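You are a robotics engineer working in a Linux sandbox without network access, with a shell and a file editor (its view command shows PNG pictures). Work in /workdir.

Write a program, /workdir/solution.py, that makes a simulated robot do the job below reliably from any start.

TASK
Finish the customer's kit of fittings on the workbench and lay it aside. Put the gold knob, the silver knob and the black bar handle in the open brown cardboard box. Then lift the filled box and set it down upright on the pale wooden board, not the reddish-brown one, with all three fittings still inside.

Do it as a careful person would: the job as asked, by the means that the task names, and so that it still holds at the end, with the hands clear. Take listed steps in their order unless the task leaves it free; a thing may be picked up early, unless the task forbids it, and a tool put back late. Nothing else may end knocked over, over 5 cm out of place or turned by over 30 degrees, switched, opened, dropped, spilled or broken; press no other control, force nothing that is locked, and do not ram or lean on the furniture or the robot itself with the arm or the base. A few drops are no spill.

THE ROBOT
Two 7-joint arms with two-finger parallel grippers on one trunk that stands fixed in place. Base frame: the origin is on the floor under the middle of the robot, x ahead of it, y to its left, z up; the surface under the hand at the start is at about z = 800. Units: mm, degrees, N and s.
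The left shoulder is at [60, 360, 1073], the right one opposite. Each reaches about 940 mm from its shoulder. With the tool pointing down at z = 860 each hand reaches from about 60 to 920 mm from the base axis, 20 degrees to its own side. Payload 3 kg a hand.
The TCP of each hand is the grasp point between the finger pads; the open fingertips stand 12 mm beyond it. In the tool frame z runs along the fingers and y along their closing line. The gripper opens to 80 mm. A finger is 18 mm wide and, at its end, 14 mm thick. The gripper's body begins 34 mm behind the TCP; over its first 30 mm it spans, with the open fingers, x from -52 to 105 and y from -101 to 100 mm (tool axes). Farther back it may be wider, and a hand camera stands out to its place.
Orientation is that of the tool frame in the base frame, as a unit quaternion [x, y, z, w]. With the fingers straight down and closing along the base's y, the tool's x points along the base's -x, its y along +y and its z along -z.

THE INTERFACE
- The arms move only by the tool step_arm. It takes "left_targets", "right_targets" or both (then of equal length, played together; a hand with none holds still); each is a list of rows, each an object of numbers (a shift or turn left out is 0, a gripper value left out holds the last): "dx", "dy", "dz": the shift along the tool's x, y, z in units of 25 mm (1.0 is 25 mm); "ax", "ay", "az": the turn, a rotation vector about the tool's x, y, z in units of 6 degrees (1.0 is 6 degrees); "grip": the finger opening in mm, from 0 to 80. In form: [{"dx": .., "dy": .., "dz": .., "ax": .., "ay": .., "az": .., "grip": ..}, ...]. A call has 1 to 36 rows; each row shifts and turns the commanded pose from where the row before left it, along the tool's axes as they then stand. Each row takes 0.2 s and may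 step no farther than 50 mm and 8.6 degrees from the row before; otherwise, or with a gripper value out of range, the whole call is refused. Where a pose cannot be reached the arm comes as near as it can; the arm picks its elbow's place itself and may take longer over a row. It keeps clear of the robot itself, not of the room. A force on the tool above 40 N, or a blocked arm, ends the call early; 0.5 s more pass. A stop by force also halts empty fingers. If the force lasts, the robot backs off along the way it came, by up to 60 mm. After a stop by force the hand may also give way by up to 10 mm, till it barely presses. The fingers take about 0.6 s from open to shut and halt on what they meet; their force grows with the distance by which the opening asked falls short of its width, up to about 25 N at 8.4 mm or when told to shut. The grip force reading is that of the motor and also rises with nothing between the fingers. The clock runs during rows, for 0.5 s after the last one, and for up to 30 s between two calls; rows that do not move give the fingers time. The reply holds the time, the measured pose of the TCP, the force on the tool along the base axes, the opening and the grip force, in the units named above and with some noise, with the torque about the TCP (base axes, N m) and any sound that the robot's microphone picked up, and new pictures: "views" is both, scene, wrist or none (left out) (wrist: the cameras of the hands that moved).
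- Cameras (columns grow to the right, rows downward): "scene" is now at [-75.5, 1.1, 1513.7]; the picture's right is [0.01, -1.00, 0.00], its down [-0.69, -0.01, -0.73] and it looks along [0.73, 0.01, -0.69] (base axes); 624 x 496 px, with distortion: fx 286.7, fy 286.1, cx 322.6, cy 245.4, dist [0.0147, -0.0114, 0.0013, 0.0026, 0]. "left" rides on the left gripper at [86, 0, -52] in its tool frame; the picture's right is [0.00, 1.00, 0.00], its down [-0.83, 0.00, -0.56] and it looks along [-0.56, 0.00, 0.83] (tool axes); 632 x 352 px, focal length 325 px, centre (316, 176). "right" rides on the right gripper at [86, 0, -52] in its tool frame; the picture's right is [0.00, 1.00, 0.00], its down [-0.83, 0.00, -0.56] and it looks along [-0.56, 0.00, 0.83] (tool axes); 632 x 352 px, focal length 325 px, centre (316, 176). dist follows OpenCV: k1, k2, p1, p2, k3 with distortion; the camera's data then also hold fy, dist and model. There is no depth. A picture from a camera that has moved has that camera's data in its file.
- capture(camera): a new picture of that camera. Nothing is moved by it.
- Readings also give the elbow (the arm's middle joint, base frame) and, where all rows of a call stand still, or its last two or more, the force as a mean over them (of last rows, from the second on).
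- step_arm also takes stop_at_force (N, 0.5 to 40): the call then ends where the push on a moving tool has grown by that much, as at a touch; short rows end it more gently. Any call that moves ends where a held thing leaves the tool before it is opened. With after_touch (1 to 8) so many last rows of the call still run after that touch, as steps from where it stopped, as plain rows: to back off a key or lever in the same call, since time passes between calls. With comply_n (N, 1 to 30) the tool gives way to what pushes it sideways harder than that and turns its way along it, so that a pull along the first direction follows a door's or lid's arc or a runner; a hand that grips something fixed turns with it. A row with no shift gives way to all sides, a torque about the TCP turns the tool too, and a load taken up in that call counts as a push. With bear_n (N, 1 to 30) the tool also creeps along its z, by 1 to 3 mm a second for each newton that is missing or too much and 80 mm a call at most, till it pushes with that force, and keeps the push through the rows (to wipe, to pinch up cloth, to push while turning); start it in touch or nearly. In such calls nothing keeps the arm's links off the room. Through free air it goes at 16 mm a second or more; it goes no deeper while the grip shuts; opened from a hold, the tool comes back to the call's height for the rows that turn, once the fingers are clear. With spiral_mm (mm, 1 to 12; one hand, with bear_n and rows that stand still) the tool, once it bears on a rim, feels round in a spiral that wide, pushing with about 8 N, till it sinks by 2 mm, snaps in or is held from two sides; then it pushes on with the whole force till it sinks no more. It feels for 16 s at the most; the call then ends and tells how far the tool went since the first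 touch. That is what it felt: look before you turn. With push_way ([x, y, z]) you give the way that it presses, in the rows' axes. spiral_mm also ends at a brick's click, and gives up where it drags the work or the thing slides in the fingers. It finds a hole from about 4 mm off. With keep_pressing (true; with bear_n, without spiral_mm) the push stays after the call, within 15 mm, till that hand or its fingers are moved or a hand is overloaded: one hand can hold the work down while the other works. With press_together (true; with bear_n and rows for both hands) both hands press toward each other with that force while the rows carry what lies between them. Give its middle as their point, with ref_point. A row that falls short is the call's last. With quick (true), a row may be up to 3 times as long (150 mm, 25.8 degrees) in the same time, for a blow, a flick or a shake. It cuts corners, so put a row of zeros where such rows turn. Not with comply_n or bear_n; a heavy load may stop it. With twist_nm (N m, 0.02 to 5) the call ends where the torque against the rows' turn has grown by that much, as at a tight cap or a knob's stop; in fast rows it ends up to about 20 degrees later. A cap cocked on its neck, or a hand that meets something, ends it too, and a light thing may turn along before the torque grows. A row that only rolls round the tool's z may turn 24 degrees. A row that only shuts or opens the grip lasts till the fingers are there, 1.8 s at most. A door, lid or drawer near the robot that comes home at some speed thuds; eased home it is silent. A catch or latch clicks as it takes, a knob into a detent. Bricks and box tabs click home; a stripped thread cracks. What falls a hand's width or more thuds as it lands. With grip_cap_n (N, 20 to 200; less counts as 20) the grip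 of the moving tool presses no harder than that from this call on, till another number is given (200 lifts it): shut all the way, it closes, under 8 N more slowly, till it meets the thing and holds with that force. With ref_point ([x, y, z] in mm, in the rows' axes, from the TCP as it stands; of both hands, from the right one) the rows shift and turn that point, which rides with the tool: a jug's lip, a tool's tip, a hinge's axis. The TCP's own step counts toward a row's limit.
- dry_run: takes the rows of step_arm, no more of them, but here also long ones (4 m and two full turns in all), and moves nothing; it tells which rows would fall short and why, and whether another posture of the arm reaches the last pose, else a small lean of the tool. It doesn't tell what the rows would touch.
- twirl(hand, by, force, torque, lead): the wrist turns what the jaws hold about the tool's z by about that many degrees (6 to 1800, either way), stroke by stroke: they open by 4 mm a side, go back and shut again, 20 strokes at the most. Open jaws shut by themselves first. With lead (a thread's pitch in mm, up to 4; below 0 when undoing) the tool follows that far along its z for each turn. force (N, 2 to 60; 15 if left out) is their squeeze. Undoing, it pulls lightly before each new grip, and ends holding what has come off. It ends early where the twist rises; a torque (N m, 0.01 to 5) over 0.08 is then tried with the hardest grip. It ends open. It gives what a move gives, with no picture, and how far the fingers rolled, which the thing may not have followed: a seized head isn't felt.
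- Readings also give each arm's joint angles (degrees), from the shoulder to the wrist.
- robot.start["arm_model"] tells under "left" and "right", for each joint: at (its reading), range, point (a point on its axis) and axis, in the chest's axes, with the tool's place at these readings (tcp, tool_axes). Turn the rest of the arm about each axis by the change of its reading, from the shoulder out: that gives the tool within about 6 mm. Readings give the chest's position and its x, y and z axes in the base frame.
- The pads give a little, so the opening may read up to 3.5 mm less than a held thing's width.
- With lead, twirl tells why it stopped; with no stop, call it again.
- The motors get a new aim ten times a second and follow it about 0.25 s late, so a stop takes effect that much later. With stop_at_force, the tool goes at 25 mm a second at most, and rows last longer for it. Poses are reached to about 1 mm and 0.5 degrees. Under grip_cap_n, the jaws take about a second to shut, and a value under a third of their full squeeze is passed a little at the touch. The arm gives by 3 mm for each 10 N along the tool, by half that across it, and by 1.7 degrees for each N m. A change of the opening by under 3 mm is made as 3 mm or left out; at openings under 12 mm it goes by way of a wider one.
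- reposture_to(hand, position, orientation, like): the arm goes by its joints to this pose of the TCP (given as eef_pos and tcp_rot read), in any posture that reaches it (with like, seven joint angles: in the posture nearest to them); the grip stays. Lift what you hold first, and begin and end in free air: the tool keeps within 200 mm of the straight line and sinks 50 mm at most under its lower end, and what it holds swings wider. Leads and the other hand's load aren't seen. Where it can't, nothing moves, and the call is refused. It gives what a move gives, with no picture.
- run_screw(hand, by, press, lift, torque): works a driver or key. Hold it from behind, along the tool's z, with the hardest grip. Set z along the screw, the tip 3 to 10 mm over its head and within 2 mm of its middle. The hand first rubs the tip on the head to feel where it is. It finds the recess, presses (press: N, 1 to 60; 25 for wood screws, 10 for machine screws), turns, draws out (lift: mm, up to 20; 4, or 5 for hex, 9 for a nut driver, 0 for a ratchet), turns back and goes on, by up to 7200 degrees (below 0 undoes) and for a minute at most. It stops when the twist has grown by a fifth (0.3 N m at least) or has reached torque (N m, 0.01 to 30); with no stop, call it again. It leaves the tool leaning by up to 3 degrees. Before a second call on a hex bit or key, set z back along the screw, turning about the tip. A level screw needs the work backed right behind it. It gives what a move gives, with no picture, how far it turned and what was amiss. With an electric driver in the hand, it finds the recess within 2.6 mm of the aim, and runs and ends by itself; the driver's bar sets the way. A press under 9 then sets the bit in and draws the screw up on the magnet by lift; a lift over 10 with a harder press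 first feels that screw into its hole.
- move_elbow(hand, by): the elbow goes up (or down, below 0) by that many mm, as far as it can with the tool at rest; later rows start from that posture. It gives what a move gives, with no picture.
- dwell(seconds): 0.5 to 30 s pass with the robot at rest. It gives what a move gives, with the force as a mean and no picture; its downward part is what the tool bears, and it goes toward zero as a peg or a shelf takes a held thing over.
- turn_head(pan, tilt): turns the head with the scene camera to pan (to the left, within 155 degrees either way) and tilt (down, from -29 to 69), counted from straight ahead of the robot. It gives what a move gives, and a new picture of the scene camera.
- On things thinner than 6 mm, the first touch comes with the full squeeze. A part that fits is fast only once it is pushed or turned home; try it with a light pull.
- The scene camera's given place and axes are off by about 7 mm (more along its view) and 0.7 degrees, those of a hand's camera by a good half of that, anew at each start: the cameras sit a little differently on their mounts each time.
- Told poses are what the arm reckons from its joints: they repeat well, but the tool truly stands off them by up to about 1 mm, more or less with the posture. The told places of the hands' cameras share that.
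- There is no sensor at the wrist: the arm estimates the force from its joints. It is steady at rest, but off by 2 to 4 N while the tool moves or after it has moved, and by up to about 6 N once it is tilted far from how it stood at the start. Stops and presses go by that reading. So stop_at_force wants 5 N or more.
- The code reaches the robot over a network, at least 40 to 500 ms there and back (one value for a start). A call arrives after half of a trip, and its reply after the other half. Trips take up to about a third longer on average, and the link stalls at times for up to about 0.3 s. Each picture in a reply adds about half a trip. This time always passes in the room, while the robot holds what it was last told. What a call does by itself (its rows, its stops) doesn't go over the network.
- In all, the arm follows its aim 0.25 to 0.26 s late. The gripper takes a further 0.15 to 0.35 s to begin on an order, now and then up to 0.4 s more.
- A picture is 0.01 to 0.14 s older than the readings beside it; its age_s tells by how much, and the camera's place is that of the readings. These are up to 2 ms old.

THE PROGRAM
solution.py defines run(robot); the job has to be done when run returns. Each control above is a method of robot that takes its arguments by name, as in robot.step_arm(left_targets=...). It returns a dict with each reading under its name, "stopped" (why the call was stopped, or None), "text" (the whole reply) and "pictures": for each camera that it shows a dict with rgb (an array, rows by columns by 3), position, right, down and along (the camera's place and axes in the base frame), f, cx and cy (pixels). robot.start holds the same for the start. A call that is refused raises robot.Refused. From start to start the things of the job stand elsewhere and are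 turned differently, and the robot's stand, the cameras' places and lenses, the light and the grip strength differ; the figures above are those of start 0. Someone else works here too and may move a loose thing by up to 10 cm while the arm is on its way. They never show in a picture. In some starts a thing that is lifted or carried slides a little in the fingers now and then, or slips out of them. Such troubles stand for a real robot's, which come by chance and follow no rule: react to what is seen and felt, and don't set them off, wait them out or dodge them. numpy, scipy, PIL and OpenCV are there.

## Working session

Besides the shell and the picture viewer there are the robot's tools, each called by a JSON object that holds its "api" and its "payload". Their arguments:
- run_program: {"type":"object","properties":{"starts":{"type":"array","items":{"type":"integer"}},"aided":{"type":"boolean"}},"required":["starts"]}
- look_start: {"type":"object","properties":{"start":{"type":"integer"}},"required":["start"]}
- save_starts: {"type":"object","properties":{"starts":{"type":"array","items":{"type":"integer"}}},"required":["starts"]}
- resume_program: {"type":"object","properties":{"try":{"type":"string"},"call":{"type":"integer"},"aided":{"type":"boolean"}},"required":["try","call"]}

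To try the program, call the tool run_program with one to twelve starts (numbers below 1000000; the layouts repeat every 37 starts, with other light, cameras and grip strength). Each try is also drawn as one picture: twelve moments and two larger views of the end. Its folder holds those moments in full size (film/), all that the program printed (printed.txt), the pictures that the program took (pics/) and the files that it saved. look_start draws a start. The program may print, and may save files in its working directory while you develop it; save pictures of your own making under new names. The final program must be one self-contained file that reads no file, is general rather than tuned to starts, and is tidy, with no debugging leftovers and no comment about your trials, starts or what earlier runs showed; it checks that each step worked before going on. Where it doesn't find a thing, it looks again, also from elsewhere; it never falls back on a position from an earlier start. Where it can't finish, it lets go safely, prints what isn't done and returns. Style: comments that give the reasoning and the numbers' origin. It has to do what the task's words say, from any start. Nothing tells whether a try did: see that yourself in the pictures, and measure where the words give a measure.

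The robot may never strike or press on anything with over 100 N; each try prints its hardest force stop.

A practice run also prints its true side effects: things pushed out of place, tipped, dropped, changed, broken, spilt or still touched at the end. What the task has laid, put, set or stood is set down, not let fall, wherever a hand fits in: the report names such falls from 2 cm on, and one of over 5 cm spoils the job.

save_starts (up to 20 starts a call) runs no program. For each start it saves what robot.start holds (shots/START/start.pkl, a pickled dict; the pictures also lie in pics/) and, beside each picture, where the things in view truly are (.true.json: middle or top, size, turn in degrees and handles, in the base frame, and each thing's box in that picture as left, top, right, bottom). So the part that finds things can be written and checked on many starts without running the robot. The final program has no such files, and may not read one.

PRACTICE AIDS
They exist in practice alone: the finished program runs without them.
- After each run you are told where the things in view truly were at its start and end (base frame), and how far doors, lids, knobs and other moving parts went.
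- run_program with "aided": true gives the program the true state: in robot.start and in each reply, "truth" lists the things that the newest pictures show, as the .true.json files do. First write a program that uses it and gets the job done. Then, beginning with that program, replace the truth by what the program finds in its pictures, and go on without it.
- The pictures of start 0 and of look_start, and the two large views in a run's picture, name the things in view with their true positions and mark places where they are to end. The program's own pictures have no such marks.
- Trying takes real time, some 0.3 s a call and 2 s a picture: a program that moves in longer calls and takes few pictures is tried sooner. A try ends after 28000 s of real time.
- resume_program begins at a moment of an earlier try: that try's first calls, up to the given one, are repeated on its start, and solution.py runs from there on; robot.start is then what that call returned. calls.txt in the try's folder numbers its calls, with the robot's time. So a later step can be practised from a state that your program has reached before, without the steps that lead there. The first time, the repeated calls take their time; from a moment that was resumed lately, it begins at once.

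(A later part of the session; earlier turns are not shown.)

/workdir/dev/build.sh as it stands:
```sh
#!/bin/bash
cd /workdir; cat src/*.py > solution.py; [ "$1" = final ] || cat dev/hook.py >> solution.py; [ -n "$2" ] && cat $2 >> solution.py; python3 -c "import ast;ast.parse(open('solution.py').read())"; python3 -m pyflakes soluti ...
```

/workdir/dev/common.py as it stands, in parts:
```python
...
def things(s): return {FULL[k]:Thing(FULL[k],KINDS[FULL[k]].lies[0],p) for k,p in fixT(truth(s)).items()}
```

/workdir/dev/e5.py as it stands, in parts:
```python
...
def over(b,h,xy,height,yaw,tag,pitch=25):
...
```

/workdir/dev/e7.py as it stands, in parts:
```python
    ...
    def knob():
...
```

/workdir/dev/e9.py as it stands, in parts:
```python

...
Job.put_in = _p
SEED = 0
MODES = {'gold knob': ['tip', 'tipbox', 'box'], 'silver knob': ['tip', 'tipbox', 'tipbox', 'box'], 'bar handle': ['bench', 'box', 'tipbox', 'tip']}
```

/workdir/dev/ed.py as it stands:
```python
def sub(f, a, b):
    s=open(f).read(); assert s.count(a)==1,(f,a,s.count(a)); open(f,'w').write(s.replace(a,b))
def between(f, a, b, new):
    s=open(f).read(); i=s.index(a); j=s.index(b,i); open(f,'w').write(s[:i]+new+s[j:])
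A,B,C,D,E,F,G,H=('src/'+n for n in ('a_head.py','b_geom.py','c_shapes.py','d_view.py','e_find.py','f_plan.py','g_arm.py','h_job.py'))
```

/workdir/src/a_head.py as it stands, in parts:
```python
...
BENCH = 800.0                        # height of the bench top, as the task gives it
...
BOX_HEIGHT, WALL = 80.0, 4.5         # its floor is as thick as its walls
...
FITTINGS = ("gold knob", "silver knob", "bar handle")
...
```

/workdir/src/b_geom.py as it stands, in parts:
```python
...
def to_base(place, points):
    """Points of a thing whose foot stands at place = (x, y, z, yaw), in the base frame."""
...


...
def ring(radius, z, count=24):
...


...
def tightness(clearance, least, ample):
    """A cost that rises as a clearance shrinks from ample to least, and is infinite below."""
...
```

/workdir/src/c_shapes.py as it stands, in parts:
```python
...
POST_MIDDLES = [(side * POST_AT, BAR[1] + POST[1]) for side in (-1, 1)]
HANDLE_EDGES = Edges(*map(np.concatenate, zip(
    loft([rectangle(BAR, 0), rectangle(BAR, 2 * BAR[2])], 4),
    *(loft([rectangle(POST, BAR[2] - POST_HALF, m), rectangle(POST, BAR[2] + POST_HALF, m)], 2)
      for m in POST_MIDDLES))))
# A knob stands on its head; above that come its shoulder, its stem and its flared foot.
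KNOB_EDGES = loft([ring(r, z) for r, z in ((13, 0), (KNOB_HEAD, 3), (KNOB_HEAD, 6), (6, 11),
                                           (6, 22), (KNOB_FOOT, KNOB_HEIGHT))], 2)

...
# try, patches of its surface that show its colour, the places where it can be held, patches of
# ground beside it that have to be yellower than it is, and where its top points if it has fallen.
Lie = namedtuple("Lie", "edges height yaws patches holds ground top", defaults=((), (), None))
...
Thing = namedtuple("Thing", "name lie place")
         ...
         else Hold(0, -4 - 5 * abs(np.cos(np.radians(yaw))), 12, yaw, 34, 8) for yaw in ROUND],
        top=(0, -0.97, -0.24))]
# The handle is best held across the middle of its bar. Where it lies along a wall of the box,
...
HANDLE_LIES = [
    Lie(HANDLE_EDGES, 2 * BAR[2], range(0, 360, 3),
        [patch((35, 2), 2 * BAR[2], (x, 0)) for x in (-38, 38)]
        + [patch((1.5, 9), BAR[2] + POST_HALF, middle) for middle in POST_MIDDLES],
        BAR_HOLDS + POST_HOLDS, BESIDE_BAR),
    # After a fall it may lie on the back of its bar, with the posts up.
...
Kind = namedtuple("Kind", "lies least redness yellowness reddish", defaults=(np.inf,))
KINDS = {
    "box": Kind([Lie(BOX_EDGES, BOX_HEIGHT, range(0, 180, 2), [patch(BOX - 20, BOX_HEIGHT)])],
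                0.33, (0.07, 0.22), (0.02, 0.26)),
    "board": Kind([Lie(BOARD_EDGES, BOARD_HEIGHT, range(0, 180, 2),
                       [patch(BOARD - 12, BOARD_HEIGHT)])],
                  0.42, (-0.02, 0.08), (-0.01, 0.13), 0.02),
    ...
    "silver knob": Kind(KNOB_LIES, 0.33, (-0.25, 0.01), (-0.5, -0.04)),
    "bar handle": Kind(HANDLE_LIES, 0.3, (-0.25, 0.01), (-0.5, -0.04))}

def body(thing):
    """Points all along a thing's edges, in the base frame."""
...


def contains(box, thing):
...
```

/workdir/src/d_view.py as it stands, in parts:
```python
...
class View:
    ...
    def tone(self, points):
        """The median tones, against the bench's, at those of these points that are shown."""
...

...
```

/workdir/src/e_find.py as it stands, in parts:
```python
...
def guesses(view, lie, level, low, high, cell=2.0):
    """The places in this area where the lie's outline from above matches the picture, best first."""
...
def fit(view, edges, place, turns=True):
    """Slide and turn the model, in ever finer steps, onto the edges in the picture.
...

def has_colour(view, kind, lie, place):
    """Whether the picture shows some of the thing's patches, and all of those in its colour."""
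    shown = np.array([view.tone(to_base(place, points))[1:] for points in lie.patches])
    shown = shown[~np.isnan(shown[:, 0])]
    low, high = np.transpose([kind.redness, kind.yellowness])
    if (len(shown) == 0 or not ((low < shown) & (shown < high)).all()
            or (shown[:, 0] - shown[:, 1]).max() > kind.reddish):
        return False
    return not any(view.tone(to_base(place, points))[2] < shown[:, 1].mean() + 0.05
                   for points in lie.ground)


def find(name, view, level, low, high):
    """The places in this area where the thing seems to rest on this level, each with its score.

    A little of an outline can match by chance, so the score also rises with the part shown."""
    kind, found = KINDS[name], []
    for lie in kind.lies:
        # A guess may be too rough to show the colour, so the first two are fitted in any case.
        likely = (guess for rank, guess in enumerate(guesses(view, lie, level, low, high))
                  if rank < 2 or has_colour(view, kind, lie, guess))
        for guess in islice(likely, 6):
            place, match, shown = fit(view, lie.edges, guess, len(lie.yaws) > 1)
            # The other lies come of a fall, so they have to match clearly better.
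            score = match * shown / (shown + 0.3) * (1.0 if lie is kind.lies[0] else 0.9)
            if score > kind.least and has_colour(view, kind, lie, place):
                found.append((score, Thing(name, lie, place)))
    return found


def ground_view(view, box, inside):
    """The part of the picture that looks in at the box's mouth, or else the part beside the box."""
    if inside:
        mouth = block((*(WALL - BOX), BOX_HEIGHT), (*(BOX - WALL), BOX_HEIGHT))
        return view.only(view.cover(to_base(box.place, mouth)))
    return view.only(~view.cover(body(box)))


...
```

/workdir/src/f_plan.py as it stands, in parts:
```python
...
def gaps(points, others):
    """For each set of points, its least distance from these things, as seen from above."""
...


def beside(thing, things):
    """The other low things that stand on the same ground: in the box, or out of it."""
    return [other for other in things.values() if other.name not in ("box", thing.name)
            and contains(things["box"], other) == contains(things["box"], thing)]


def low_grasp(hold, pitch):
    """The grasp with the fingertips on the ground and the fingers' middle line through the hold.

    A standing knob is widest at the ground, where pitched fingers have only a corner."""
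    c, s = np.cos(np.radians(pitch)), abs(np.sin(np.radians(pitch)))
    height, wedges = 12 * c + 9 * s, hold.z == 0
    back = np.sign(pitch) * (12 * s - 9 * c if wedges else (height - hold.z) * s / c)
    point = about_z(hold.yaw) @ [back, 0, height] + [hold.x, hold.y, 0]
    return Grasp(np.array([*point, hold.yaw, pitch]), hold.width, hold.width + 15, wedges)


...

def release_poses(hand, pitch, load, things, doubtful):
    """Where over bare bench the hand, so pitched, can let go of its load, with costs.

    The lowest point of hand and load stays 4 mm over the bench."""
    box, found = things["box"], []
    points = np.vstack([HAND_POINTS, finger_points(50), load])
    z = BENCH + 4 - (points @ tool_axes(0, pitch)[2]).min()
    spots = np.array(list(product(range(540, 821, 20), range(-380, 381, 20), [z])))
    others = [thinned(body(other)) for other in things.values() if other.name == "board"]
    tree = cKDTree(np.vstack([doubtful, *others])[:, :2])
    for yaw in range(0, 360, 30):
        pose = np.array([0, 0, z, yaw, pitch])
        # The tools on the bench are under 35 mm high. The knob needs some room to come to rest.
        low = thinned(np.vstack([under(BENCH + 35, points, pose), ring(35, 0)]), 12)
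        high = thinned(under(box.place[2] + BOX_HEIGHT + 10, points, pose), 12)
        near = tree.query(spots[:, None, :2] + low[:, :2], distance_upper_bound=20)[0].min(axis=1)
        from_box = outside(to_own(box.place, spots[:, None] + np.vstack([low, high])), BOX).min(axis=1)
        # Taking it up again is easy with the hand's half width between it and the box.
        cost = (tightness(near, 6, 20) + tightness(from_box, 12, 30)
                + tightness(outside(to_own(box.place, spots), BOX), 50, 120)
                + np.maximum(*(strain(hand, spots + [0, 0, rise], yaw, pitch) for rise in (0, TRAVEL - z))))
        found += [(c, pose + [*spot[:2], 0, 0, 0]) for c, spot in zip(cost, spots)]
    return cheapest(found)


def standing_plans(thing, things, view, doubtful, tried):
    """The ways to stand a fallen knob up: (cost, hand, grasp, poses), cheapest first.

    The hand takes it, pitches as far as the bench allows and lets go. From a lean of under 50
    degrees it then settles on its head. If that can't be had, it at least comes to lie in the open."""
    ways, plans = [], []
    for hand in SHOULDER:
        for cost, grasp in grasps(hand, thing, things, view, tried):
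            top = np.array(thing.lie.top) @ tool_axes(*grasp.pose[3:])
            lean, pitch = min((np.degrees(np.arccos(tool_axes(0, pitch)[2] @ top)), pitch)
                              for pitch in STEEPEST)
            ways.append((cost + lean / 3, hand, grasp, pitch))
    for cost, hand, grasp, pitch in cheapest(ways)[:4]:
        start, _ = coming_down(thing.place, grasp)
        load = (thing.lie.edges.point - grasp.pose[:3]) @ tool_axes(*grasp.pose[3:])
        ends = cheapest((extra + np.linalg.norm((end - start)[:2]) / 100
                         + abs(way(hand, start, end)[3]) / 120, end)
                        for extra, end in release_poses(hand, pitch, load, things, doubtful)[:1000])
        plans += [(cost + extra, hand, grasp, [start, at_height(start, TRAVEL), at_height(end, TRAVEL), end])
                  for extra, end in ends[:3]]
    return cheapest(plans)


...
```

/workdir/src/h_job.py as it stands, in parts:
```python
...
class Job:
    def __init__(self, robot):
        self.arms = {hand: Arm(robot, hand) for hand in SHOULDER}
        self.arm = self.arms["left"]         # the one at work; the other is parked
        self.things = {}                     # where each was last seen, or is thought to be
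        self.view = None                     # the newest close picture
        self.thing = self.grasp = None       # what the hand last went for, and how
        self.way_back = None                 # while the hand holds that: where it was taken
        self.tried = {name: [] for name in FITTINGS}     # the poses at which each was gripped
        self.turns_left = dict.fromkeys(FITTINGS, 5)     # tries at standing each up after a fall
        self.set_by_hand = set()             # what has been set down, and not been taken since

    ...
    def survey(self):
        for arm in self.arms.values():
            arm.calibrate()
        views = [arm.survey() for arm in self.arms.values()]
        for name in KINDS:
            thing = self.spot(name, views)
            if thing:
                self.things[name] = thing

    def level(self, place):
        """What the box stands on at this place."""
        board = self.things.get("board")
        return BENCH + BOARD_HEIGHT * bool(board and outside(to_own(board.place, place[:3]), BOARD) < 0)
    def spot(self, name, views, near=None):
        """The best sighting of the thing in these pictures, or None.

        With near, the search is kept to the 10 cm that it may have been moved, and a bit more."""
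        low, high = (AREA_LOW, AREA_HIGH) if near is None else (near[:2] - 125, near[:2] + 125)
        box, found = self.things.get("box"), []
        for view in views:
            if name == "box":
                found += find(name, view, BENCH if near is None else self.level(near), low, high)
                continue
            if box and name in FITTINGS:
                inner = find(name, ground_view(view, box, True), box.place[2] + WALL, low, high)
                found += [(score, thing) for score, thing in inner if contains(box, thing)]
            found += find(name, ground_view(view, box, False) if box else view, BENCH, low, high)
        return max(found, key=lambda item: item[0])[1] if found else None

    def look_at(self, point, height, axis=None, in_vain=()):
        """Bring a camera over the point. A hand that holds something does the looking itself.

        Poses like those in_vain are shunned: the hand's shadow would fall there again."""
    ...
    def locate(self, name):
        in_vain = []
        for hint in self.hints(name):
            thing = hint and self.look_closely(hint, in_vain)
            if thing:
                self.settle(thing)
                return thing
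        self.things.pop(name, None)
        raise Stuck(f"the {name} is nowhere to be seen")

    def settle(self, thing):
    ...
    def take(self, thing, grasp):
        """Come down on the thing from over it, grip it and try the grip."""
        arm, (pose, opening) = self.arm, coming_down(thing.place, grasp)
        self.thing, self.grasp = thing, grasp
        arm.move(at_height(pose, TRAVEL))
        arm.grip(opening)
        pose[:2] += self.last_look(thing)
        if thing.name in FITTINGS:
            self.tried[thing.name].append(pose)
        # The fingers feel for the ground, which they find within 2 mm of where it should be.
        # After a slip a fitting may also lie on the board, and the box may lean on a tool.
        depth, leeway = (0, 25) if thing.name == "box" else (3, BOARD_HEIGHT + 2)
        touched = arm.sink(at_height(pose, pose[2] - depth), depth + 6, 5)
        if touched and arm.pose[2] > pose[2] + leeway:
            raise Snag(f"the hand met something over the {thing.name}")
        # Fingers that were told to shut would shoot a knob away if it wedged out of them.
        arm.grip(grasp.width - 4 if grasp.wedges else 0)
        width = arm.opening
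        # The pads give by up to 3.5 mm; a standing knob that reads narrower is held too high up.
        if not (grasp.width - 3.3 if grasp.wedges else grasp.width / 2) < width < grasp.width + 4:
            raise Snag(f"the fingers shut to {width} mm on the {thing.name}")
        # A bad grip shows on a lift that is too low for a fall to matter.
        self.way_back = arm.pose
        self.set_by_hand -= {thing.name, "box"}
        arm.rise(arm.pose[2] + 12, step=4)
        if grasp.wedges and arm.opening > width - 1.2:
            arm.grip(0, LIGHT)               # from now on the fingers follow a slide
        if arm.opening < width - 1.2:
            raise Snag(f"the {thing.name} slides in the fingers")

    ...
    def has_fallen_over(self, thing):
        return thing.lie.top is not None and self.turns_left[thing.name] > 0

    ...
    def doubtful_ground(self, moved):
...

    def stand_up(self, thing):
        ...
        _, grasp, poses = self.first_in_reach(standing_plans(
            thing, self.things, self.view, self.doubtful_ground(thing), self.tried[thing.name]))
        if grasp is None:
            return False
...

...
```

```bash
cd /workdir && cat > /tmp/p4.py <<'E'
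import sys; sys.path.insert(0,'dev')
from ed import *
sub(C,'''      for m in POST_MIDDLES))))
''','''      for m in POST_MIDDLES))))
# Any dark strip has the bar's long edges, so the edges across it count three times.
HANDLE_EDGES.length[np.abs(HANDLE_EDGES.tangent[:, 0]) < 0.5] *= 3
''')
sub(C,'"bar handle": Kind(HANDLE_LIES, 0.3,','"bar handle": Kind(HANDLE_LIES, 0.34,')
sub(C,"# ground beside it that have to be yellower than it is, and where","# ground beside it that it has to stand out from, and where")
sub(C,'''        top=(0, -0.97, -0.24))]''','''        [ring(26, 0) + [0, -8, 0]], (0, -0.97, -0.24))]''')
between(E,'def has_colour','def ground_view','''def has_colour(view, kind, lie, place):
    """Whether the picture shows some of the thing's patches, and all of those in its colour."""
    shown = np.array([view.tone(to_base(place, points))[1:] for points in lie.patches])
    shown = shown[~np.isnan(shown[:, 0])]
    low, high = np.transpose([kind.redness, kind.yellowness])
    if (len(shown) == 0 or not ((low < shown) & (shown < high)).all()
            or (shown[:, 0] - shown[:, 1]).max() > kind.reddish):
        return False
    # Gold is yellower than the ground beside it; silver and black are less so.
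    sign = np.sign(sum(kind.yellowness))
    return not any(sign * (shown[:, 1].mean() - view.tone(to_base(place, points))[2]) < 0.05
                   for points in lie.ground)


def find(name, view, level, low, high, handled=False, lenient=False):
    """The places in this area where the thing seems to rest on this level, each with its score.

    Only a thing that was handled can have fallen over. A fallen knob mirrors the ground, which
    fades its outline; where it is expected, the search is lenient with that."""
    kind, found = KINDS[name], []
    for lie in kind.lies if handled else kind.lies[:1]:
        least = kind.least * (0.75 if lenient and lie.top else 1.0)
        # A guess may be too rough to show the colour, so the first two are fitted in any case.
        likely = (guess for rank, guess in enumerate(guesses(view, lie, level, low, high))
                  if rank < 2 or has_colour(view, kind, lie, guess))
        for guess in islice(likely, 6):
            place, match, shown = fit(view, lie.edges, guess, len(lie.yaws) > 1)
            # A little of an outline can match by chance, so the part shown counts too.
            score = match * shown / (shown + 0.3)
            if score > least and has_colour(view, kind, lie, place):
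                # Between two lies that match alike, the usual one is the likelier.
                found.append((score * (1.0 if lie is kind.lies[0] else 0.85), Thing(name, lie, place)))
    return found


''')
between(H,'''        box, found = self.things.get("box"), []
        for view in views:''','        return max(found','''        box, found = self.things.get("box"), []
        search = (low, high, name in self.handled, near is not None)
        for view in views:
            if name == "box":
                found += find(name, view, BENCH if near is None else self.level(near), *search)
                continue
            if box and name in FITTINGS:
                inner = find(name, ground_view(view, box, True), box.place[2] + WALL, *search)
                found += [(score, thing) for score, thing in inner if contains(box, thing)]
            found += find(name, ground_view(view, box, False) if box else view, BENCH, *search)
        # Parts of another fitting, such as a post on its bar, can look like a fallen knob.
        found = [(score, thing) for score, thing in found if not thing.lie.top or box
                 and gaps(body(thing).mean(axis=0)[None], beside(thing, self.things, FITTINGS)) > 9]
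''')
between(F,'def beside(thing, things):','def low_grasp','''def beside(thing, things, names=(*FITTINGS, "board")):
    """The other things of these names that stand on the same ground: in the box, or out of it."""
    return [other for other in things.values() if other.name in names and other.name != thing.name
            and contains(things["box"], other) == contains(things["box"], thing)]


''')
sub(H,'''        self.set_by_hand = set()  ''','''        self.handled = set()                 # what may have fallen over
        self.span = None                     # corners of the area that the things first stood in
        self.set_by_hand = set()  ''')
sub(H,'''                self.things[name] = thing

    def level''','''                self.things[name] = thing
        points = np.vstack([[650, 0, BENCH], *map(body, self.things.values())])[:, :2]
        self.span = points.min(axis=0), points.max(axis=0)

    def level''')
sub(H,'''        self.things.pop(name, None)
''','''        self.things.pop(name, None)
        self.handled.add(name)               # it may have been knocked over unnoticed
''')
sub(H,'''            self.tried[thing.name].append(pose)
''','''            self.tried[thing.name].append(pose)
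            self.handled.add(thing.name)
''')
sub(H,'''            thing, self.things, self.view, self.doubtful_ground(thing), self.tried[thing.name]))''','''            thing, self.things, self.view, self.tried[thing.name], self.doubtful_ground(thing), self.span))''')
sub(H,'thing.lie.top is not None and','bool(thing.lie.top) and')
sub(F,'def release_poses(hand, pitch, load, things, doubtful):','def release_poses(hand, pitch, load, things, doubtful, span):')
sub(F,'''    The lowest point of hand and load stays 4 mm over the bench."""''','''    The lowest point of hand and load stays 4 mm over the bench. The bench is only known to be
    there within the span, and a knob that lands on its side rolls, so they lie well inside."""''')
sub(F,'range(540, 821, 20), range(-380, 381, 20), [z])))','range(500, 861, 20), range(-400, 401, 20), [z])))\n    inward = np.minimum(spots[:, :2] - span[0], span[1] - spots[:, :2]).min(axis=1)')
sub(F,'cost = (tightness(near, 6, 20) + tightness(from_box, 12, 30)\n','cost = (tightness(near, 6, 20) + tightness(from_box, 12, 30) + tightness(inward, 20, 90)\n')
sub(F,'def standing_plans(thing, things, view, doubtful, tried):','def standing_plans(thing, things, view, tried, *ground):')
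sub(F,'release_poses(hand, pitch, load, things, doubtful)[:1000]','release_poses(hand, pitch, load, things, *ground)[:1000]')
E
python3 /tmp/p4.py; sed -i "s/^SEED = 0/SEED = 0/; s/'bar handle': \['bench', 'box', 'tipbox', 'tip'\]/'bar handle': ['bench', 'none', 'none', 'tip']/" dev/e9.py; dev/build.sh dev dev/e9.py
```

```text
1504 solution.py
```

{"api": "run_program", "payload": {"starts": [35,36,42,43,44], "aided": true}}

```text
start 35: the program ran to its end; ended at 800 s after 385 calls; force stops 0; side effects: none; picture: runs/025_start35/film.png
truly, at the start (base frame, mm): cabinet knob middle [755.0, 300.0, 813.0], turned -41.0 degrees; open order box middle [674.0, 114.0, 840.0], turned 180.0 degrees; bar handle middle [578.0, 470.0, 806.0], turned 91.0 degrees; cabinet knob middle [567.0, -221.0, 813.0], turned 92.0 degrees; pale shelf blank middle [744.0, -327.0, 806.0], turned 47.0 degrees; cotton rag middle [736.0, 465.0, 815.0], its own corners [[670.0, 389.0, 805.0], [645.0, 449.0, 801.0], [818.0, 488.0, 802.0], [822.0, 404.0, 801.0]], 30% lying open; small wax tin middle [840.0, 310.0, 812.0], turned 0.0 degrees
truly, at the end (base frame, mm): cabinet knob middle [750.0, -365.0, 829.0], turned -6.0 degrees; open order box middle [742.0, -328.0, 852.0], turned -132.0 degrees; bar handle middle [767.0, -304.0, 822.0], turned 118.0 degrees; cabinet knob middle [705.0, -324.0, 829.0], turned 139.0 degrees; cotton rag middle [736.0, 465.0, 815.0], its own corners [[670.0, 389.0, 805.0], [645.0, 449.0, 801.0], [818.0, 488.0, 802.0], [822.0, 404.0, 801.0]], 30% lying open
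DROP gold knob tip [ 751.  293.  940. -116.   52.] own [ 78. 180. 140.]
Trying again: dropped for practice
Trying again: the fingers shut to 27.0 mm on the silver knob
DROP silver knob tipbox [651.  67. 930.  90.   0.] own [-20. -47. 130.]
Trying again: dropped for practice
The silver knob has fallen over; standing it up.
The silver knob has fallen over; standing it up.
Trying again: the silver knob isn't where it was
The silver knob has fallen over; standing it up.
Trying again: the silver knob isn't where it was
The silver knob has fallen over; standing it up.
Trying again: the silver knob isn't where it was
The silver knob has fallen over; standing it up.
Trying again: the silver knob isn't where it was
The silver knob has fallen over; standing it up.
Trying again: the silver knob isn't where it was
The silver knob has fallen over; standing it up.
Done: the filled box stands on the pale board.

start 36: the program ran to its end; ended at 487 s after 246 calls; force stops 0; side effects: knob tipped; knob was dropped, not set down; knob was dropped, not set down; cabinet knob was let fall 11 cm into its place; cabinet knob was let fall 12 cm into its place; picture: runs/025_start36/film.png
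truly, at the start (base frame, mm): cabinet knob middle [652.0, 281.0, 813.0], turned -72.0 degrees; open order box middle [610.0, 90.0, 840.0], turned -180.0 degrees; bar handle middle [574.0, 293.0, 806.0], turned -93.0 degrees; cabinet knob middle [461.0, -236.0, 813.0], turned -117.0 degrees; pale shelf blank middle [670.0, -279.0, 806.0], turned 30.0 degrees; small wax tin middle [740.0, 310.0, 812.0], turned 0.0 degrees; cotton rag middle [636.0, 465.0, 815.0], its own corners [[570.0, 389.0, 805.0], [545.0, 449.0, 801.0], [718.0, 488.0, 802.0], [722.0, 404.0, 801.0]], 30% lying open; steel parts tray middle [850.0, 120.0, 811.0], turned -180.0 degrees
truly, at the end (base frame, mm): cabinet knob middle [590.0, 120.0, 817.0], turned -72.0 degrees; open order box middle [611.0, 90.0, 840.0], turned 180.0 degrees; bar handle middle [610.0, 88.0, 810.0], turned -90.0 degrees; cabinet knob middle [537.0, 12.0, 816.0], turned -34.0 degrees; pale shelf blank middle [670.0, -279.0, 806.0], turned 30.0 degrees; cotton rag middle [636.0, 465.0, 815.0], its own corners [[570.0, 389.0, 805.0], [545.0, 449.0, 801.0], [718.0, 488.0, 802.0], [722.0, 404.0, 801.0]], 30% lying open
truly, parts that move: moisture meter button slides from 0 (shut) to 4 (open) mm: -0 at the start, -0 to -0 on the way, -0 at the end
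DROP gold knob box [609. 129. 930. 270.   0.] own [ -1.  37. 130.]
Trying again: dropped for practice
DROP silver knob tipbox [574.  25. 940. 270.  57.] own [-36. -67. 140.]
Trying again: dropped for practice
No use trying again now: the silver knob is nowhere to be seen
No use trying again now: the silver knob is nowhere to be seen
No use trying again now: the silver knob is nowhere to be seen
Not done: the silver knob isn't in the box; the box doesn't stand on the pale board

start 42: the program ran to its end; ended at 997 s after 531 calls; force stops 0; side effects: knob tipped; knob was dropped, not set down; cabinet knob was let fall 11 cm into its place; picture: runs/025_start42/film.png
truly, at the start (base frame, mm): cabinet knob middle [618.0, 398.0, 813.0], turned -20.0 degrees; open order box middle [685.0, 48.0, 840.0], turned -16.0 degrees; bar handle middle [665.0, 228.0, 806.0], turned 174.0 degrees; cabinet knob middle [688.0, -151.0, 813.0], turned 93.0 degrees; pale shelf blank middle [674.0, -426.0, 806.0], turned -20.0 degrees; cotton rag middle [736.0, 415.0, 815.0], its own corners [[670.0, 339.0, 805.0], [645.0, 399.0, 801.0], [818.0, 438.0, 802.0], [822.0, 354.0, 801.0]], 30% lying open; small wax tin middle [840.0, 260.0, 812.0], turned 0.0 degrees
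truly, at the end (base frame, mm): cabinet knob middle [683.0, 104.0, 817.0], turned -9.0 degrees; open order box middle [688.0, 50.0, 840.0], turned -16.0 degrees; bar handle middle [628.0, 13.0, 810.0], turned 174.0 degrees; cabinet knob middle [737.0, -230.0, 812.0], turned -41.0 degrees; pale shelf blank middle [674.0, -426.0, 806.0], turned -20.0 degrees; cotton rag middle [736.0, 415.0, 815.0], its own corners [[670.0, 339.0, 805.0], [645.0, 399.0, 801.0], [818.0, 438.0, 802.0], [822.0, 354.0, 801.0]], 30% lying open
DROP gold knob tipbox [684.  77. 940. 254.  51.] own [  8. -25. 140.]
Trying again: dropped for practice
DROP silver knob tip [ 689. -106.  940.   93.   56.] own [-46. 149. 140.]
Trying again: dropped for practice
The silver knob has fallen over; standing it up.
Trying again: the left hand was stopped in row 25 (left hand): the arm was blocked; the commanded pose is now the measured one
The silver knob has fallen over; standing it up.
The silver knob has fallen over; standing it up.
The silver knob has fallen over; standing it up.
Trying again: the fingers shut to 27.4 mm on the silver knob
Trying again: the right hand lost what it held
The silver knob has fallen over; standing it up.
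Trying again: the silver knob isn't where it was
The silver knob has fallen over; standing it up.
Trying again: the silver knob isn't where it was
Trying again: the silver knob isn't where it was
Trying again: the silver knob isn't where it was
Trying again: the silver knob isn't where it was
Trying again: the silver knob isn't where it was
Trying again: the silver knob isn't where it was
Trying again: the box isn't where it was
Trying again: the silver knob isn't where it was
Trying again: the silver knob isn't where it was
Trying again: the silver knob isn't where it was
Trying again: the silver knob isn't where it was
Trying again: the silver knob isn't where it was
Trying again: the silver knob isn't where it was
Trying again: the silver knob isn't where it was
Trying again: the silver knob isn't where it was
Trying again: the box isn't where it was
Trying again: the silver knob isn't where it was
Trying again: the box isn't where it was
Trying again: the box isn't where it was
Trying again: the silver knob isn't where it was
Trying again: the silver knob isn't where it was
Not done: the silver knob isn't in the box; the box doesn't stand on the pale board

start 43: the program ran to its end; ended at 633 s after 254 calls; force stops 0; side effects: handle tipped; knob was dropped, not set down; cabinet knob was let fall 10 cm into its place; picture: runs/025_start43/film.png
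truly, at the start (base frame, mm): cabinet knob middle [464.0, 353.0, 813.0], turned -135.0 degrees; open order box middle [610.0, 90.0, 840.0], turned -180.0 degrees; bar handle middle [608.0, 290.0, 806.0], turned 90.0 degrees; cabinet knob middle [506.0, -243.0, 813.0], turned -90.0 degrees; pale shelf blank middle [798.0, -179.0, 806.0], turned 58.0 degrees; cotton rag middle [636.0, 465.0, 815.0], its own corners [[570.0, 389.0, 805.0], [545.0, 449.0, 801.0], [718.0, 488.0, 802.0], [722.0, 404.0, 801.0]], 30% lying open; small wax tin middle [740.0, 310.0, 812.0], turned 0.0 degrees
truly, at the end (base frame, mm): cabinet knob middle [814.0, -210.0, 829.0], turned -158.0 degrees; open order box middle [800.0, -178.0, 852.0], turned -121.0 degrees; bar handle middle [821.0, -149.0, 822.0], turned -51.0 degrees; cabinet knob middle [767.0, -182.0, 829.0], turned -94.0 degrees; pale shelf blank middle [798.0, -179.0, 806.0], turned 58.0 degrees; cotton rag middle [635.0, 465.0, 814.0], its own corners [[563.0, 391.0, 801.0], [544.0, 450.0, 801.0], [718.0, 488.0, 801.0], [722.0, 404.0, 801.0]], 30% lying open
truly, parts that move: moisture meter button slides from 0 (shut) to 4 (open) mm: -0 at the start, -0 to -0 on the way, -0 at the end
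DROP gold knob tip [481. 313. 940. -39.  56.] own [-128.  223.  140.]
Trying again: dropped for practice
The gold knob has fallen over; standing it up.
DROP silver knob box [587. 110. 930.  90.   0.] own [-22.  20. 130.]
Trying again: dropped for practice
DROP bar handle tip [ 594.  288.  940. -108.  -35.] own [-16. 199. 140.]
Trying again: dropped for practice
Shifting the box, to get the bar handle into it.
Done: the filled box stands on the pale board.

start 44: the program ran to its end; ended at 434 s after 176 calls; force stops 0; side effects: knob was dropped, not set down; cabinet knob was let fall 11 cm into its place; picture: runs/025_start44/film.png
truly, at the start (base frame, mm): cabinet knob middle [607.0, 288.0, 813.0], turned 163.0 degrees; open order box middle [710.0, 40.0, 840.0], turned -180.0 degrees; bar handle middle [743.0, 248.0, 806.0], turned -93.0 degrees; cabinet knob middle [615.0, -292.0, 813.0], turned -35.0 degrees; pale shelf blank middle [845.0, -285.0, 806.0], turned 125.0 degrees; cotton rag middle [736.0, 415.0, 815.0], its own corners [[670.0, 339.0, 805.0], [645.0, 399.0, 801.0], [818.0, 438.0, 802.0], [822.0, 354.0, 801.0]], 30% lying open; small wax tin middle [840.0, 260.0, 812.0], turned 0.0 degrees
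truly, at the end (base frame, mm): cabinet knob middle [890.0, -274.0, 829.0], turned 98.0 degrees; open order box middle [844.0, -282.0, 852.0], turned 125.0 degrees; bar handle middle [822.0, -254.0, 822.0], turned -124.0 degrees; cabinet knob middle [833.0, -316.0, 829.0], turned -160.0 degrees; pale shelf blank middle [845.0, -285.0, 806.0], turned 125.0 degrees; cotton rag middle [736.0, 415.0, 815.0], its own corners [[670.0, 339.0, 805.0], [645.0, 399.0, 801.0], [818.0, 438.0, 802.0], [822.0, 354.0, 801.0]], 30% lying open
truly, parts that move: moisture meter button slides from 0 (shut) to 4 (open) mm: -0 at the start, -0 to -0 on the way, -0 at the end
DROP gold knob box [669.  86. 930. 271.   0.] own [-42.  46. 130.]
Trying again: dropped for practice
DROP silver knob box [726.  10. 930. 291.   0.] own [ 14. -30. 130.]
Trying again: dropped for practice
Done: the filled box stands on the pale board.
```

```bash
cd /workdir && for s in 44 43 36; do echo == $s; grep -E "^(TAKE|DROP|Trying|The )|SPOT (gold|silver)" runs/025_start$s/trace.txt | cut -c1-120 | head -22; done; grep -B12 -A3 "blocked; the" runs/025_start42/trace.txt | cut -c1-200 | head -24
```

```text
== 44
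SPOT gold knob [608.  290.5 800.    0. ] lie0 sc 0.62 err 2.7 z [800.0, 826.0] tilt 0
SPOT silver knob [ 615.5 -295.   800.     0. ] lie0 sc 0.64 err 3.1 z [800.0, 826.0] tilt 0
SPOT gold knob [607.9 288.7 800.    0. ] lie0 sc 0.61 err 1.1 z [800.0, 826.0] tilt 0
TAKE gold knob left [  0.   0.  12. 270.   0.]
DROP gold knob box [669.  86. 930. 271.   0.] own [-42.  46. 130.]
Trying again: dropped for practice
SPOT gold knob [669.3  86.8 804.5   0. ] lie0 sc 0.61 err 1.6 z [804.0, 830.0] tilt 0
TAKE gold knob left [  0.    4.4  14.4 270.   20. ]
SPOT gold knob [732.1  83.  804.5   0. ] lie0 sc 0.61 err 1.1 z [804.0, 830.0] tilt 0
SPOT gold knob [731.6  83.4 804.5   0. ] lie0 sc 0.61 err 0.7 z [804.0, 830.0] tilt 0
SPOT silver knob [ 615.2 -293.8  800.     0. ] lie0 sc 0.54 err 1.8 z [800.0, 826.0] tilt 0
TAKE silver knob right [ 0.  0. 12.  0.  0.]
DROP silver knob box [726.  10. 930. 291.   0.] own [ 14. -30. 130.]
Trying again: dropped for practice
SPOT gold knob [732.2  83.7 804.5   0. ] lie0 sc 0.60 err 1.4 z [804.0, 830.0] tilt 0
SPOT silver knob [726.1  12.  804.5   0. ] lie0 sc 0.62 err 1.1 z [804.0, 830.0] tilt 0
TAKE silver knob left [  0.   0.  12. 270.   0.]
SPOT silver knob [726.   12.4 804.5   0. ] lie0 sc 0.40 err 1.1 z [804.0, 830.0] tilt 0
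SPOT gold knob [731.7  83.2 804.5   0. ] lie0 sc 0.61 err 0.7 z [804.0, 830.0] tilt 0
SPOT silver knob [734.2  11.6 804.5   0. ] lie0 sc 0.60 err 2.3 z [804.0, 830.0] tilt 0
SPOT gold knob [731.7  83.2 804.5   0. ] lie0 sc 0.60 err 0.7 z [804.0, 830.0] tilt 0
SPOT silver knob [734.2  11.  804.5   0. ] lie0 sc 0.60 err 2.2 z [804.0, 830.0] tilt 0
== 43
SPOT gold knob [463.5 352.  800.    0. ] lie0 sc 0.44 err 1.1 z [800.0, 826.0] tilt 0
SPOT silver knob [ 504. -243.  800.    0.] lie0 sc 0.50 err 2.0 z [800.0, 826.0] tilt 0
SPOT gold knob [463.2 353.2 800.    0. ] lie0 sc 0.60 err 0.8 z [800.0, 826.0] tilt 0
TAKE gold knob left [  0.   0.  12. 345.   0.]
DROP gold knob tip [481. 313. 940. -39.  56.] own [-128.  223.  140.]
Trying again: dropped for practice
SPOT gold knob [533.7 393.6 800.   19. ] lie2 sc 0.47 err 8.3 z [787.0, 836.0] tilt 104
SPOT gold knob [534.1 394.9 800.   19.1] lie2 sc 0.49 err 9.3 z [787.0, 836.0] tilt 104
The gold knob has fallen over; standing it up.
TAKE gold knob left [  0.    0.4  14.9 270.   30. ]
SPOT gold knob [520.1 307.2 800.    0. ] lie0 sc 0.63 err 0.9 z [800.0, 826.0] tilt 0
TAKE gold knob left [  0.   0.  12. 270.   0.]
SPOT gold knob [588.2  59.4 804.5   0. ] lie0 sc 0.48 err 1.9 z [804.0, 830.0] tilt 0
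SPOT gold knob [588.1  59.8 804.5   0. ] lie0 sc 0.50 err 2.0 z [804.0, 830.0] tilt 0
SPOT silver knob [ 505.3 -242.9  800.     0. ] lie0 sc 0.51 err 0.7 z [800.0, 826.0] tilt 0
TAKE silver knob right [  0.   0.  12. 150.   0.]
DROP silver knob box [587. 110. 930.  90.   0.] own [-22.  20. 130.]
Trying again: dropped for practice
SPOT gold knob [589.6  58.7 804.5   0. ] lie0 sc 0.59 err 1.4 z [804.0, 830.0] tilt 0
SPOT silver knob [574.9 103.6 804.5   0. ] lie0 sc 0.55 err 0.4 z [804.0, 830.0] tilt 0
TAKE silver knob right [-0.  -6.8 13.4 90.  10. ]
SPOT gold knob [589.5  59.3 804.5   0. ] lie0 sc 0.60 err 0.8 z [804.0, 830.0] tilt 0
== 36
SPOT gold knob [650.6 281.  800.    0. ] lie0 sc 0.63 err 1.4 z [800.0, 826.0] tilt 0
SPOT silver knob [ 465.5 -236.5  800.     0. ] lie0 sc 0.46 err 4.5 z [800.0, 826.0] tilt 0
SPOT gold knob [651.8 282.7 800.    0. ] lie0 sc 0.62 err 1.7 z [800.0, 826.0] tilt 0
TAKE gold knob left [  0.   0.  12. 270.   0.]
DROP gold knob box [609. 129. 930. 270.   0.] own [ -1.  37. 130.]
Trying again: dropped for practice
SPOT gold knob [608.4 129.1 804.5   0. ] lie0 sc 0.60 err 1.3 z [804.0, 830.0] tilt 0
TAKE gold knob right [ 0.  0. 12. 90.  0.]
SPOT gold knob [589.8 122.6 804.5   0. ] lie0 sc 0.51 err 2.6 z [804.0, 830.0] tilt 0
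SPOT gold knob [589.1 122.9 804.5   0. ] lie0 sc 0.53 err 3.0 z [804.0, 830.0] tilt 0
SPOT silver knob [ 461.1 -234.7  800.     0. ] lie0 sc 0.55 err 1.3 z [800.0, 826.0] tilt 0
TAKE silver knob left [  0.   0.  12. 195.   0.]
DROP silver knob tipbox [574.  25. 940. 270.  57.] own [-36. -67. 140.]
Trying again: dropped for practice
SPOT gold knob [589.1 122.1 804.5   0. ] lie0 sc 0.61 err 2.3 z [804.0, 830.0] tilt 0
SPOT silver knob none
SPOT silver knob none
SPOT silver knob none
SPOT silver knob none
SPOT silver knob none
SPOT silver knob none
SPOT silver knob none
   #19 t181 r n9 [429.0, -479.1, 1119.4] op 45.9 F [2.0, 0.7, 2.2] T [0.04, 0.2, 0.05]    
The silver knob has fallen over; standing it up.
TAKE silver knob left [-0.  -0.4 14.4 90.  20. ]
   #19 t185 l n19 [677.6, -94.2, 928.9] op 45.8 F [0.0, -0.4, -0.1] T [0.02, 0.09, 0.03]    
   #19 t186 l n4 [677.6, -94.1, 928.8] op 45.8 F [0.1, -0.5, 0.0] T [0.02, 0.09, 0.03]    
   #19 t187 l n1 [677.6, -94.1, 928.8] op 45.8 F [0.1, -0.5, -0.1] T [0.02, 0.09, 0.02]    PIC
STILL True [[0.97, 0.41], [0.82, 0.09]]
SPOT silver knob [680.3 -91.  800.  159.2] lie2 sc 0.30 err 5.7 z [787.0, 836.0] tilt 104
   #20 t194 l n32 [679.1, -90.3, 821.7] op 45.8 F [0.8, 0.5, 2.1] T [-0.18, 0.01, 0.05] guard   
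   #20 t199 l n22 [681.0, -90.8, 814.9] op 45.8 F [1.4, 1.3, 0.9] T [-0.15, -0.05, 0.01] guard stopped in row 19 (left hand): the force on the tool changed by as much as was asked; the commanded pose 
   #20 t201 l n4 [680.9, -90.9, 814.9] op 30.2 F [1.1, 1.1, 0.1] T [-0.13, -0.02, -0.01]    
   #20 t202 l n6 [681.0, -90.6, 826.1] op 30.2 F [0.6, 0.3, 0.3] T [-0.12, -0.02, -0.04]    
   #20 t208 l n25 [698.3, -240.6, 872.1] op 30.1 F [1.1, 0.0, 2.8] T [0.28, -0.01, 0.2]  stopped in row 25 (left hand): the arm was blocked; the commanded pose is now the measured one  
Trying again: the left hand was stopped in row 25 (left hand): the arm was blocked; the commanded pose is now the measured one
   #20 t210 l n5 [698.9, -240.7, 873.0] op 30.1 F [1.2, 0.1, 2.6] T [0.28, -0.02, 0.19]    
   #20 t211 l n5 [698.5, -240.0, 930.1] op 30.1 F [0.9, 0.6, 2.7] T [0.23, 0.08, 0.07]    
   #20 t218 l n28 [681.5, -91.9, 930.3] op 30.1 F [0.9, -0.4, 0.3] T [0.08, 0.12, 0.05]    
```

```bash
cd /workdir && for s in 35 42; do echo == $s; grep -E "^(TAKE|DROP|Trying|The )|SPOT (silver)|STILL False" runs/025_start$s/trace.txt | cut -c1-120 | awk 'NR>4' | head -62 | sed 's/ knob//; s/z \[.*\] //' ; done; ls runs/025_start42/film
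```

```text
== 35
TAKE gold left [  0.   0.  12. 300.   0.]
SPOT silver [ 566.7 -222.4  800.     0. ] lie0 sc 0.45 err 1.4 tilt 0
TAKE silver right [ 0.  0. 12. 15.  0.]
Trying again: the fingers shut to 27.0 mm on the silver
SPOT silver [ 647.9 -237.4  800.     0. ] lie0 sc 0.50 err 1.4 tilt 0
SPOT silver [ 648.2 -237.5  800.     0. ] lie0 sc 0.42 err 1.6 tilt 0
TAKE silver right [ 0.  0. 12. 90.  0.]
SPOT silver [ 649.2 -236.8  800.     0. ] lie0 sc 0.38 err 1.4 tilt 0
DROP silver tipbox [651.  67. 930.  90.   0.] own [-20. -47. 130.]
Trying again: dropped for practice
SPOT silver [648.3  35.7 804.5 125.3] lie2 sc 0.22 err 10.0 tilt 104
SPOT silver [644.5  40.1 804.5 124.9] lie2 sc 0.25 err 9.0 tilt 104
The silver has fallen over; standing it up.
TAKE silver right [  0.7  -8.8  14.4 330.   20. ]
SPOT silver [646.3  39.3 804.5 125.2] lie2 sc 0.27 err 8.1 tilt 104
SPOT silver none
SPOT silver [ 659.8 -117.4  800.   112.8] lie2 sc 0.31 err 10.6 tilt 104
SPOT silver [ 660.4 -116.4  800.   112.8] lie2 sc 0.21 err 9.7 tilt 104
The silver has fallen over; standing it up.
TAKE silver right [  0.    0.4  13.4  90.  -10. ]
SPOT silver none
Trying again: the silver isn't where it was
SPOT silver [ 666.2 -107.1  800.     4.9] lie2 sc 0.23 err 5.7 tilt 104
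The silver has fallen over; standing it up.
TAKE silver right [  0.    0.4  13.4  90.  -10. ]
SPOT silver [ 662.9 -116.6  800.   115.7] lie2 sc 0.35 err 7.6 tilt 104
Trying again: the silver isn't where it was
SPOT silver [ 666.1 -106.7  800.   365.5] lie2 sc 0.22 err 6.0 tilt 104
The silver has fallen over; standing it up.
TAKE silver right [  0.    0.4  13.4  90.  -10. ]
SPOT silver [ 662.3 -116.7  800.   113.3] lie2 sc 0.32 err 8.2 tilt 104
Trying again: the silver isn't where it was
SPOT silver [ 666.2 -106.8  800.     6.2] lie2 sc 0.23 err 5.9 tilt 104
The silver has fallen over; standing it up.
TAKE silver right [  0.    0.4  13.4  90.  -10. ]
SPOT silver [ 661.8 -115.8  800.   110.6] lie2 sc 0.31 err 8.2 tilt 104
Trying again: the silver isn't where it was
SPOT silver none
SPOT silver [ 659.8 -116.8  800.   112.9] lie2 sc 0.31 err 10.3 tilt 104
SPOT silver [ 667.6 -106.9  800.   361.8] lie2 sc 0.21 err 5.3 tilt 104
The silver has fallen over; standing it up.
TAKE silver right [  0.    0.4  13.4  90.  -10. ]
SPOT silver [ 661.9 -116.3  800.   111.9] lie2 sc 0.34 err 8.3 tilt 104
Trying again: the silver isn't where it was
SPOT silver none
SPOT silver none
SPOT silver [ 659.9 -117.   800.   111.6] lie2 sc 0.29 err 10.4 tilt 104
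SPOT silver none
SPOT silver none
SPOT silver [ 664.1 -119.1  800.   111.9] lie2 sc 0.35 err 8.7 tilt 104
SPOT silver [ 662.  -114.9  800.   111.9] lie2 sc 0.30 err 7.6 tilt 104
The silver has fallen over; standing it up.
TAKE silver right [  0.    0.4  13.4  90.  -10. ]
SPOT silver none
SPOT silver [ 652.8 -222.4  800.     0. ] lie0 sc 0.45 err 1.4 tilt 0
TAKE silver right [ 0.  0. 12. 15.  0.]
SPOT silver [ 654.2 -222.3  800.     0. ] lie0 sc 0.39 err 1.7 tilt 0
SPOT silver [649.7 142.4 804.5   0. ] lie0 sc 0.57 err 2.4 tilt 0
TAKE bar handle left [ 3.   0.  14.4  0.  20. ]
SPOT silver [649.5 142.4 804.5   0. ] lie0 sc 0.58 err 2.6 tilt 0
SPOT silver [649.1 142.3 804.5   0. ] lie0 sc 0.58 err 3.0 tilt 0
SPOT silver [649.8 142.4 804.5   0. ] lie0 sc 0.58 err 2.3 tilt 0
== 42
TAKE gold left [  1.1   4.2  14.4 255.   20. ]
SPOT silver [ 687.  -149.5  800.     0. ] lie0 sc 0.49 err 1.8 tilt 0
TAKE silver right [ 0.  0. 12. 90.  0.]
DROP silver tip [ 689. -106.  940.   93.   56.] own [-46. 149. 140.]
Trying again: dropped for practice
SPOT silver [678.5 -95.3 800.  155.8] lie2 sc 0.30 err 10.4 tilt 104
The silver has fallen over; standing it up.
TAKE silver left [-0.  -0.4 14.4 90.  20. ]
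SPOT silver [680.3 -91.  800.  159.2] lie2 sc 0.30 err 5.7 tilt 104
Trying again: the left hand was stopped in row 25 (left hand): the arm was blocked; the commanded pose is now the measur
SPOT silver [681.5 -95.7 800.  150.9] lie2 sc 0.28 err 6.3 tilt 104
The silver has fallen over; standing it up.
TAKE silver left [-0.  -0.4 14.4 90.  20. ]
SPOT silver [681.7 -95.  800.  155.6] lie2 sc 0.26 err 5.5 tilt 104
SPOT silver [ 730.3 -178.2  800.    89.6] lie2 sc 0.22 err 7.8 tilt 104
The silver has fallen over; standing it up.
TAKE silver right [-0.  -0.4 13.4 90.  10. ]
SPOT silver [ 730.9 -179.8  800.    90. ] lie2 sc 0.32 err 7.2 tilt 104
SPOT silver [ 753.3 -213.6  800.    80. ] lie2 sc 0.29 err 9.7 tilt 104
The silver has fallen over; standing it up.
TAKE silver right [  0.    0.4  13.4  90.  -10. ]
SPOT silver [ 756.7 -214.1  800.    83.2] lie2 sc 0.26 err 6.3 tilt 104
SPOT silver [ 735.  -290.7  800.     0. ] lie0 sc 0.56 err 1.2 tilt 0
TAKE silver right [ 0.  0. 12. 90.  0.]
Trying again: the fingers shut to 27.4 mm on the silver
SPOT silver [ 786.5 -343.5  800.     0. ] lie0 sc 0.64 err 2.1 tilt 0
SPOT silver [ 786.7 -343.1  800.     0. ] lie0 sc 0.56 err 1.8 tilt 0
TAKE silver right [  0.   0.  12. 150.   0.]
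Trying again: the right hand lost what it held
SPOT silver [ 781. -218.  800.  116.] lie2 sc 0.29 err 10.3 tilt 104
SPOT silver [ 781.1 -218.1  800.   116.9] lie2 sc 0.32 err 10.3 tilt 104
The silver has fallen over; standing it up.
TAKE silver right [  0.    0.4  13.4 270.   10. ]
SPOT silver none
Trying again: the silver isn't where it was
SPOT silver [ 781.2 -218.4  800.   116.1] lie2 sc 0.29 err 10.3 tilt 104
The silver has fallen over; standing it up.
TAKE silver right [  0.    0.4  13.4 270.   10. ]
SPOT silver none
SPOT silver [ 728.9 -234.2  800.    93.9] lie2 sc 0.23 err 9.1 tilt 104
SPOT silver [ 727.2 -232.7  800.   100. ] lie2 sc 0.26 err 10.2 tilt 104
TAKE silver right [  0.    0.4  14.4 270.   20. ]
SPOT silver none
Trying again: the silver isn't where it was
TAKE bar handle left [ 64.  20.  12. 270.   0.]
SPOT silver none
SPOT silver [ 728.6 -228.2  800.    98.5] lie2 sc 0.31 err 8.5 tilt 104
SPOT silver [ 726.8 -231.9  800.    97.9] lie2 sc 0.30 err 10.4 tilt 104
TAKE silver right [  0.    0.4  14.4 270.   20. ]
SPOT silver [ 734.6 -223.2  800.    -0.7] lie2 sc 0.22 err 7.2 tilt 104
Trying again: the silver isn't where it was
SPOT silver [ 726.7 -232.   800.    99.1] lie2 sc 0.29 err 10.5 tilt 104
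TAKE silver right [  0.    0.4  14.4 270.   20. ]
SPOT silver none
Trying again: the silver isn't where it was
SPOT silver [ 727.2 -232.1  800.    96.4] lie2 sc 0.23 err 10.0 tilt 104
TAKE silver right [  0.    0.4  14.4 270.   20. ]
SPOT silver none
Trying again: the silver isn't where it was
SPOT silver [ 726.9 -232.   800.    97. ] lie2 sc 0.24 err 10.3 tilt 104
TAKE silver right [  0.    0.4  14.4 270.   20. ]
SPOT silver none
00_0s.png
01_47s.png
02_86s.png
03_109s.png
04_161s.png
05_236s.png
06_328s.png
07_458s.png
08_630s.png
09_744s.png
10_871s.png
11_997s.png
```

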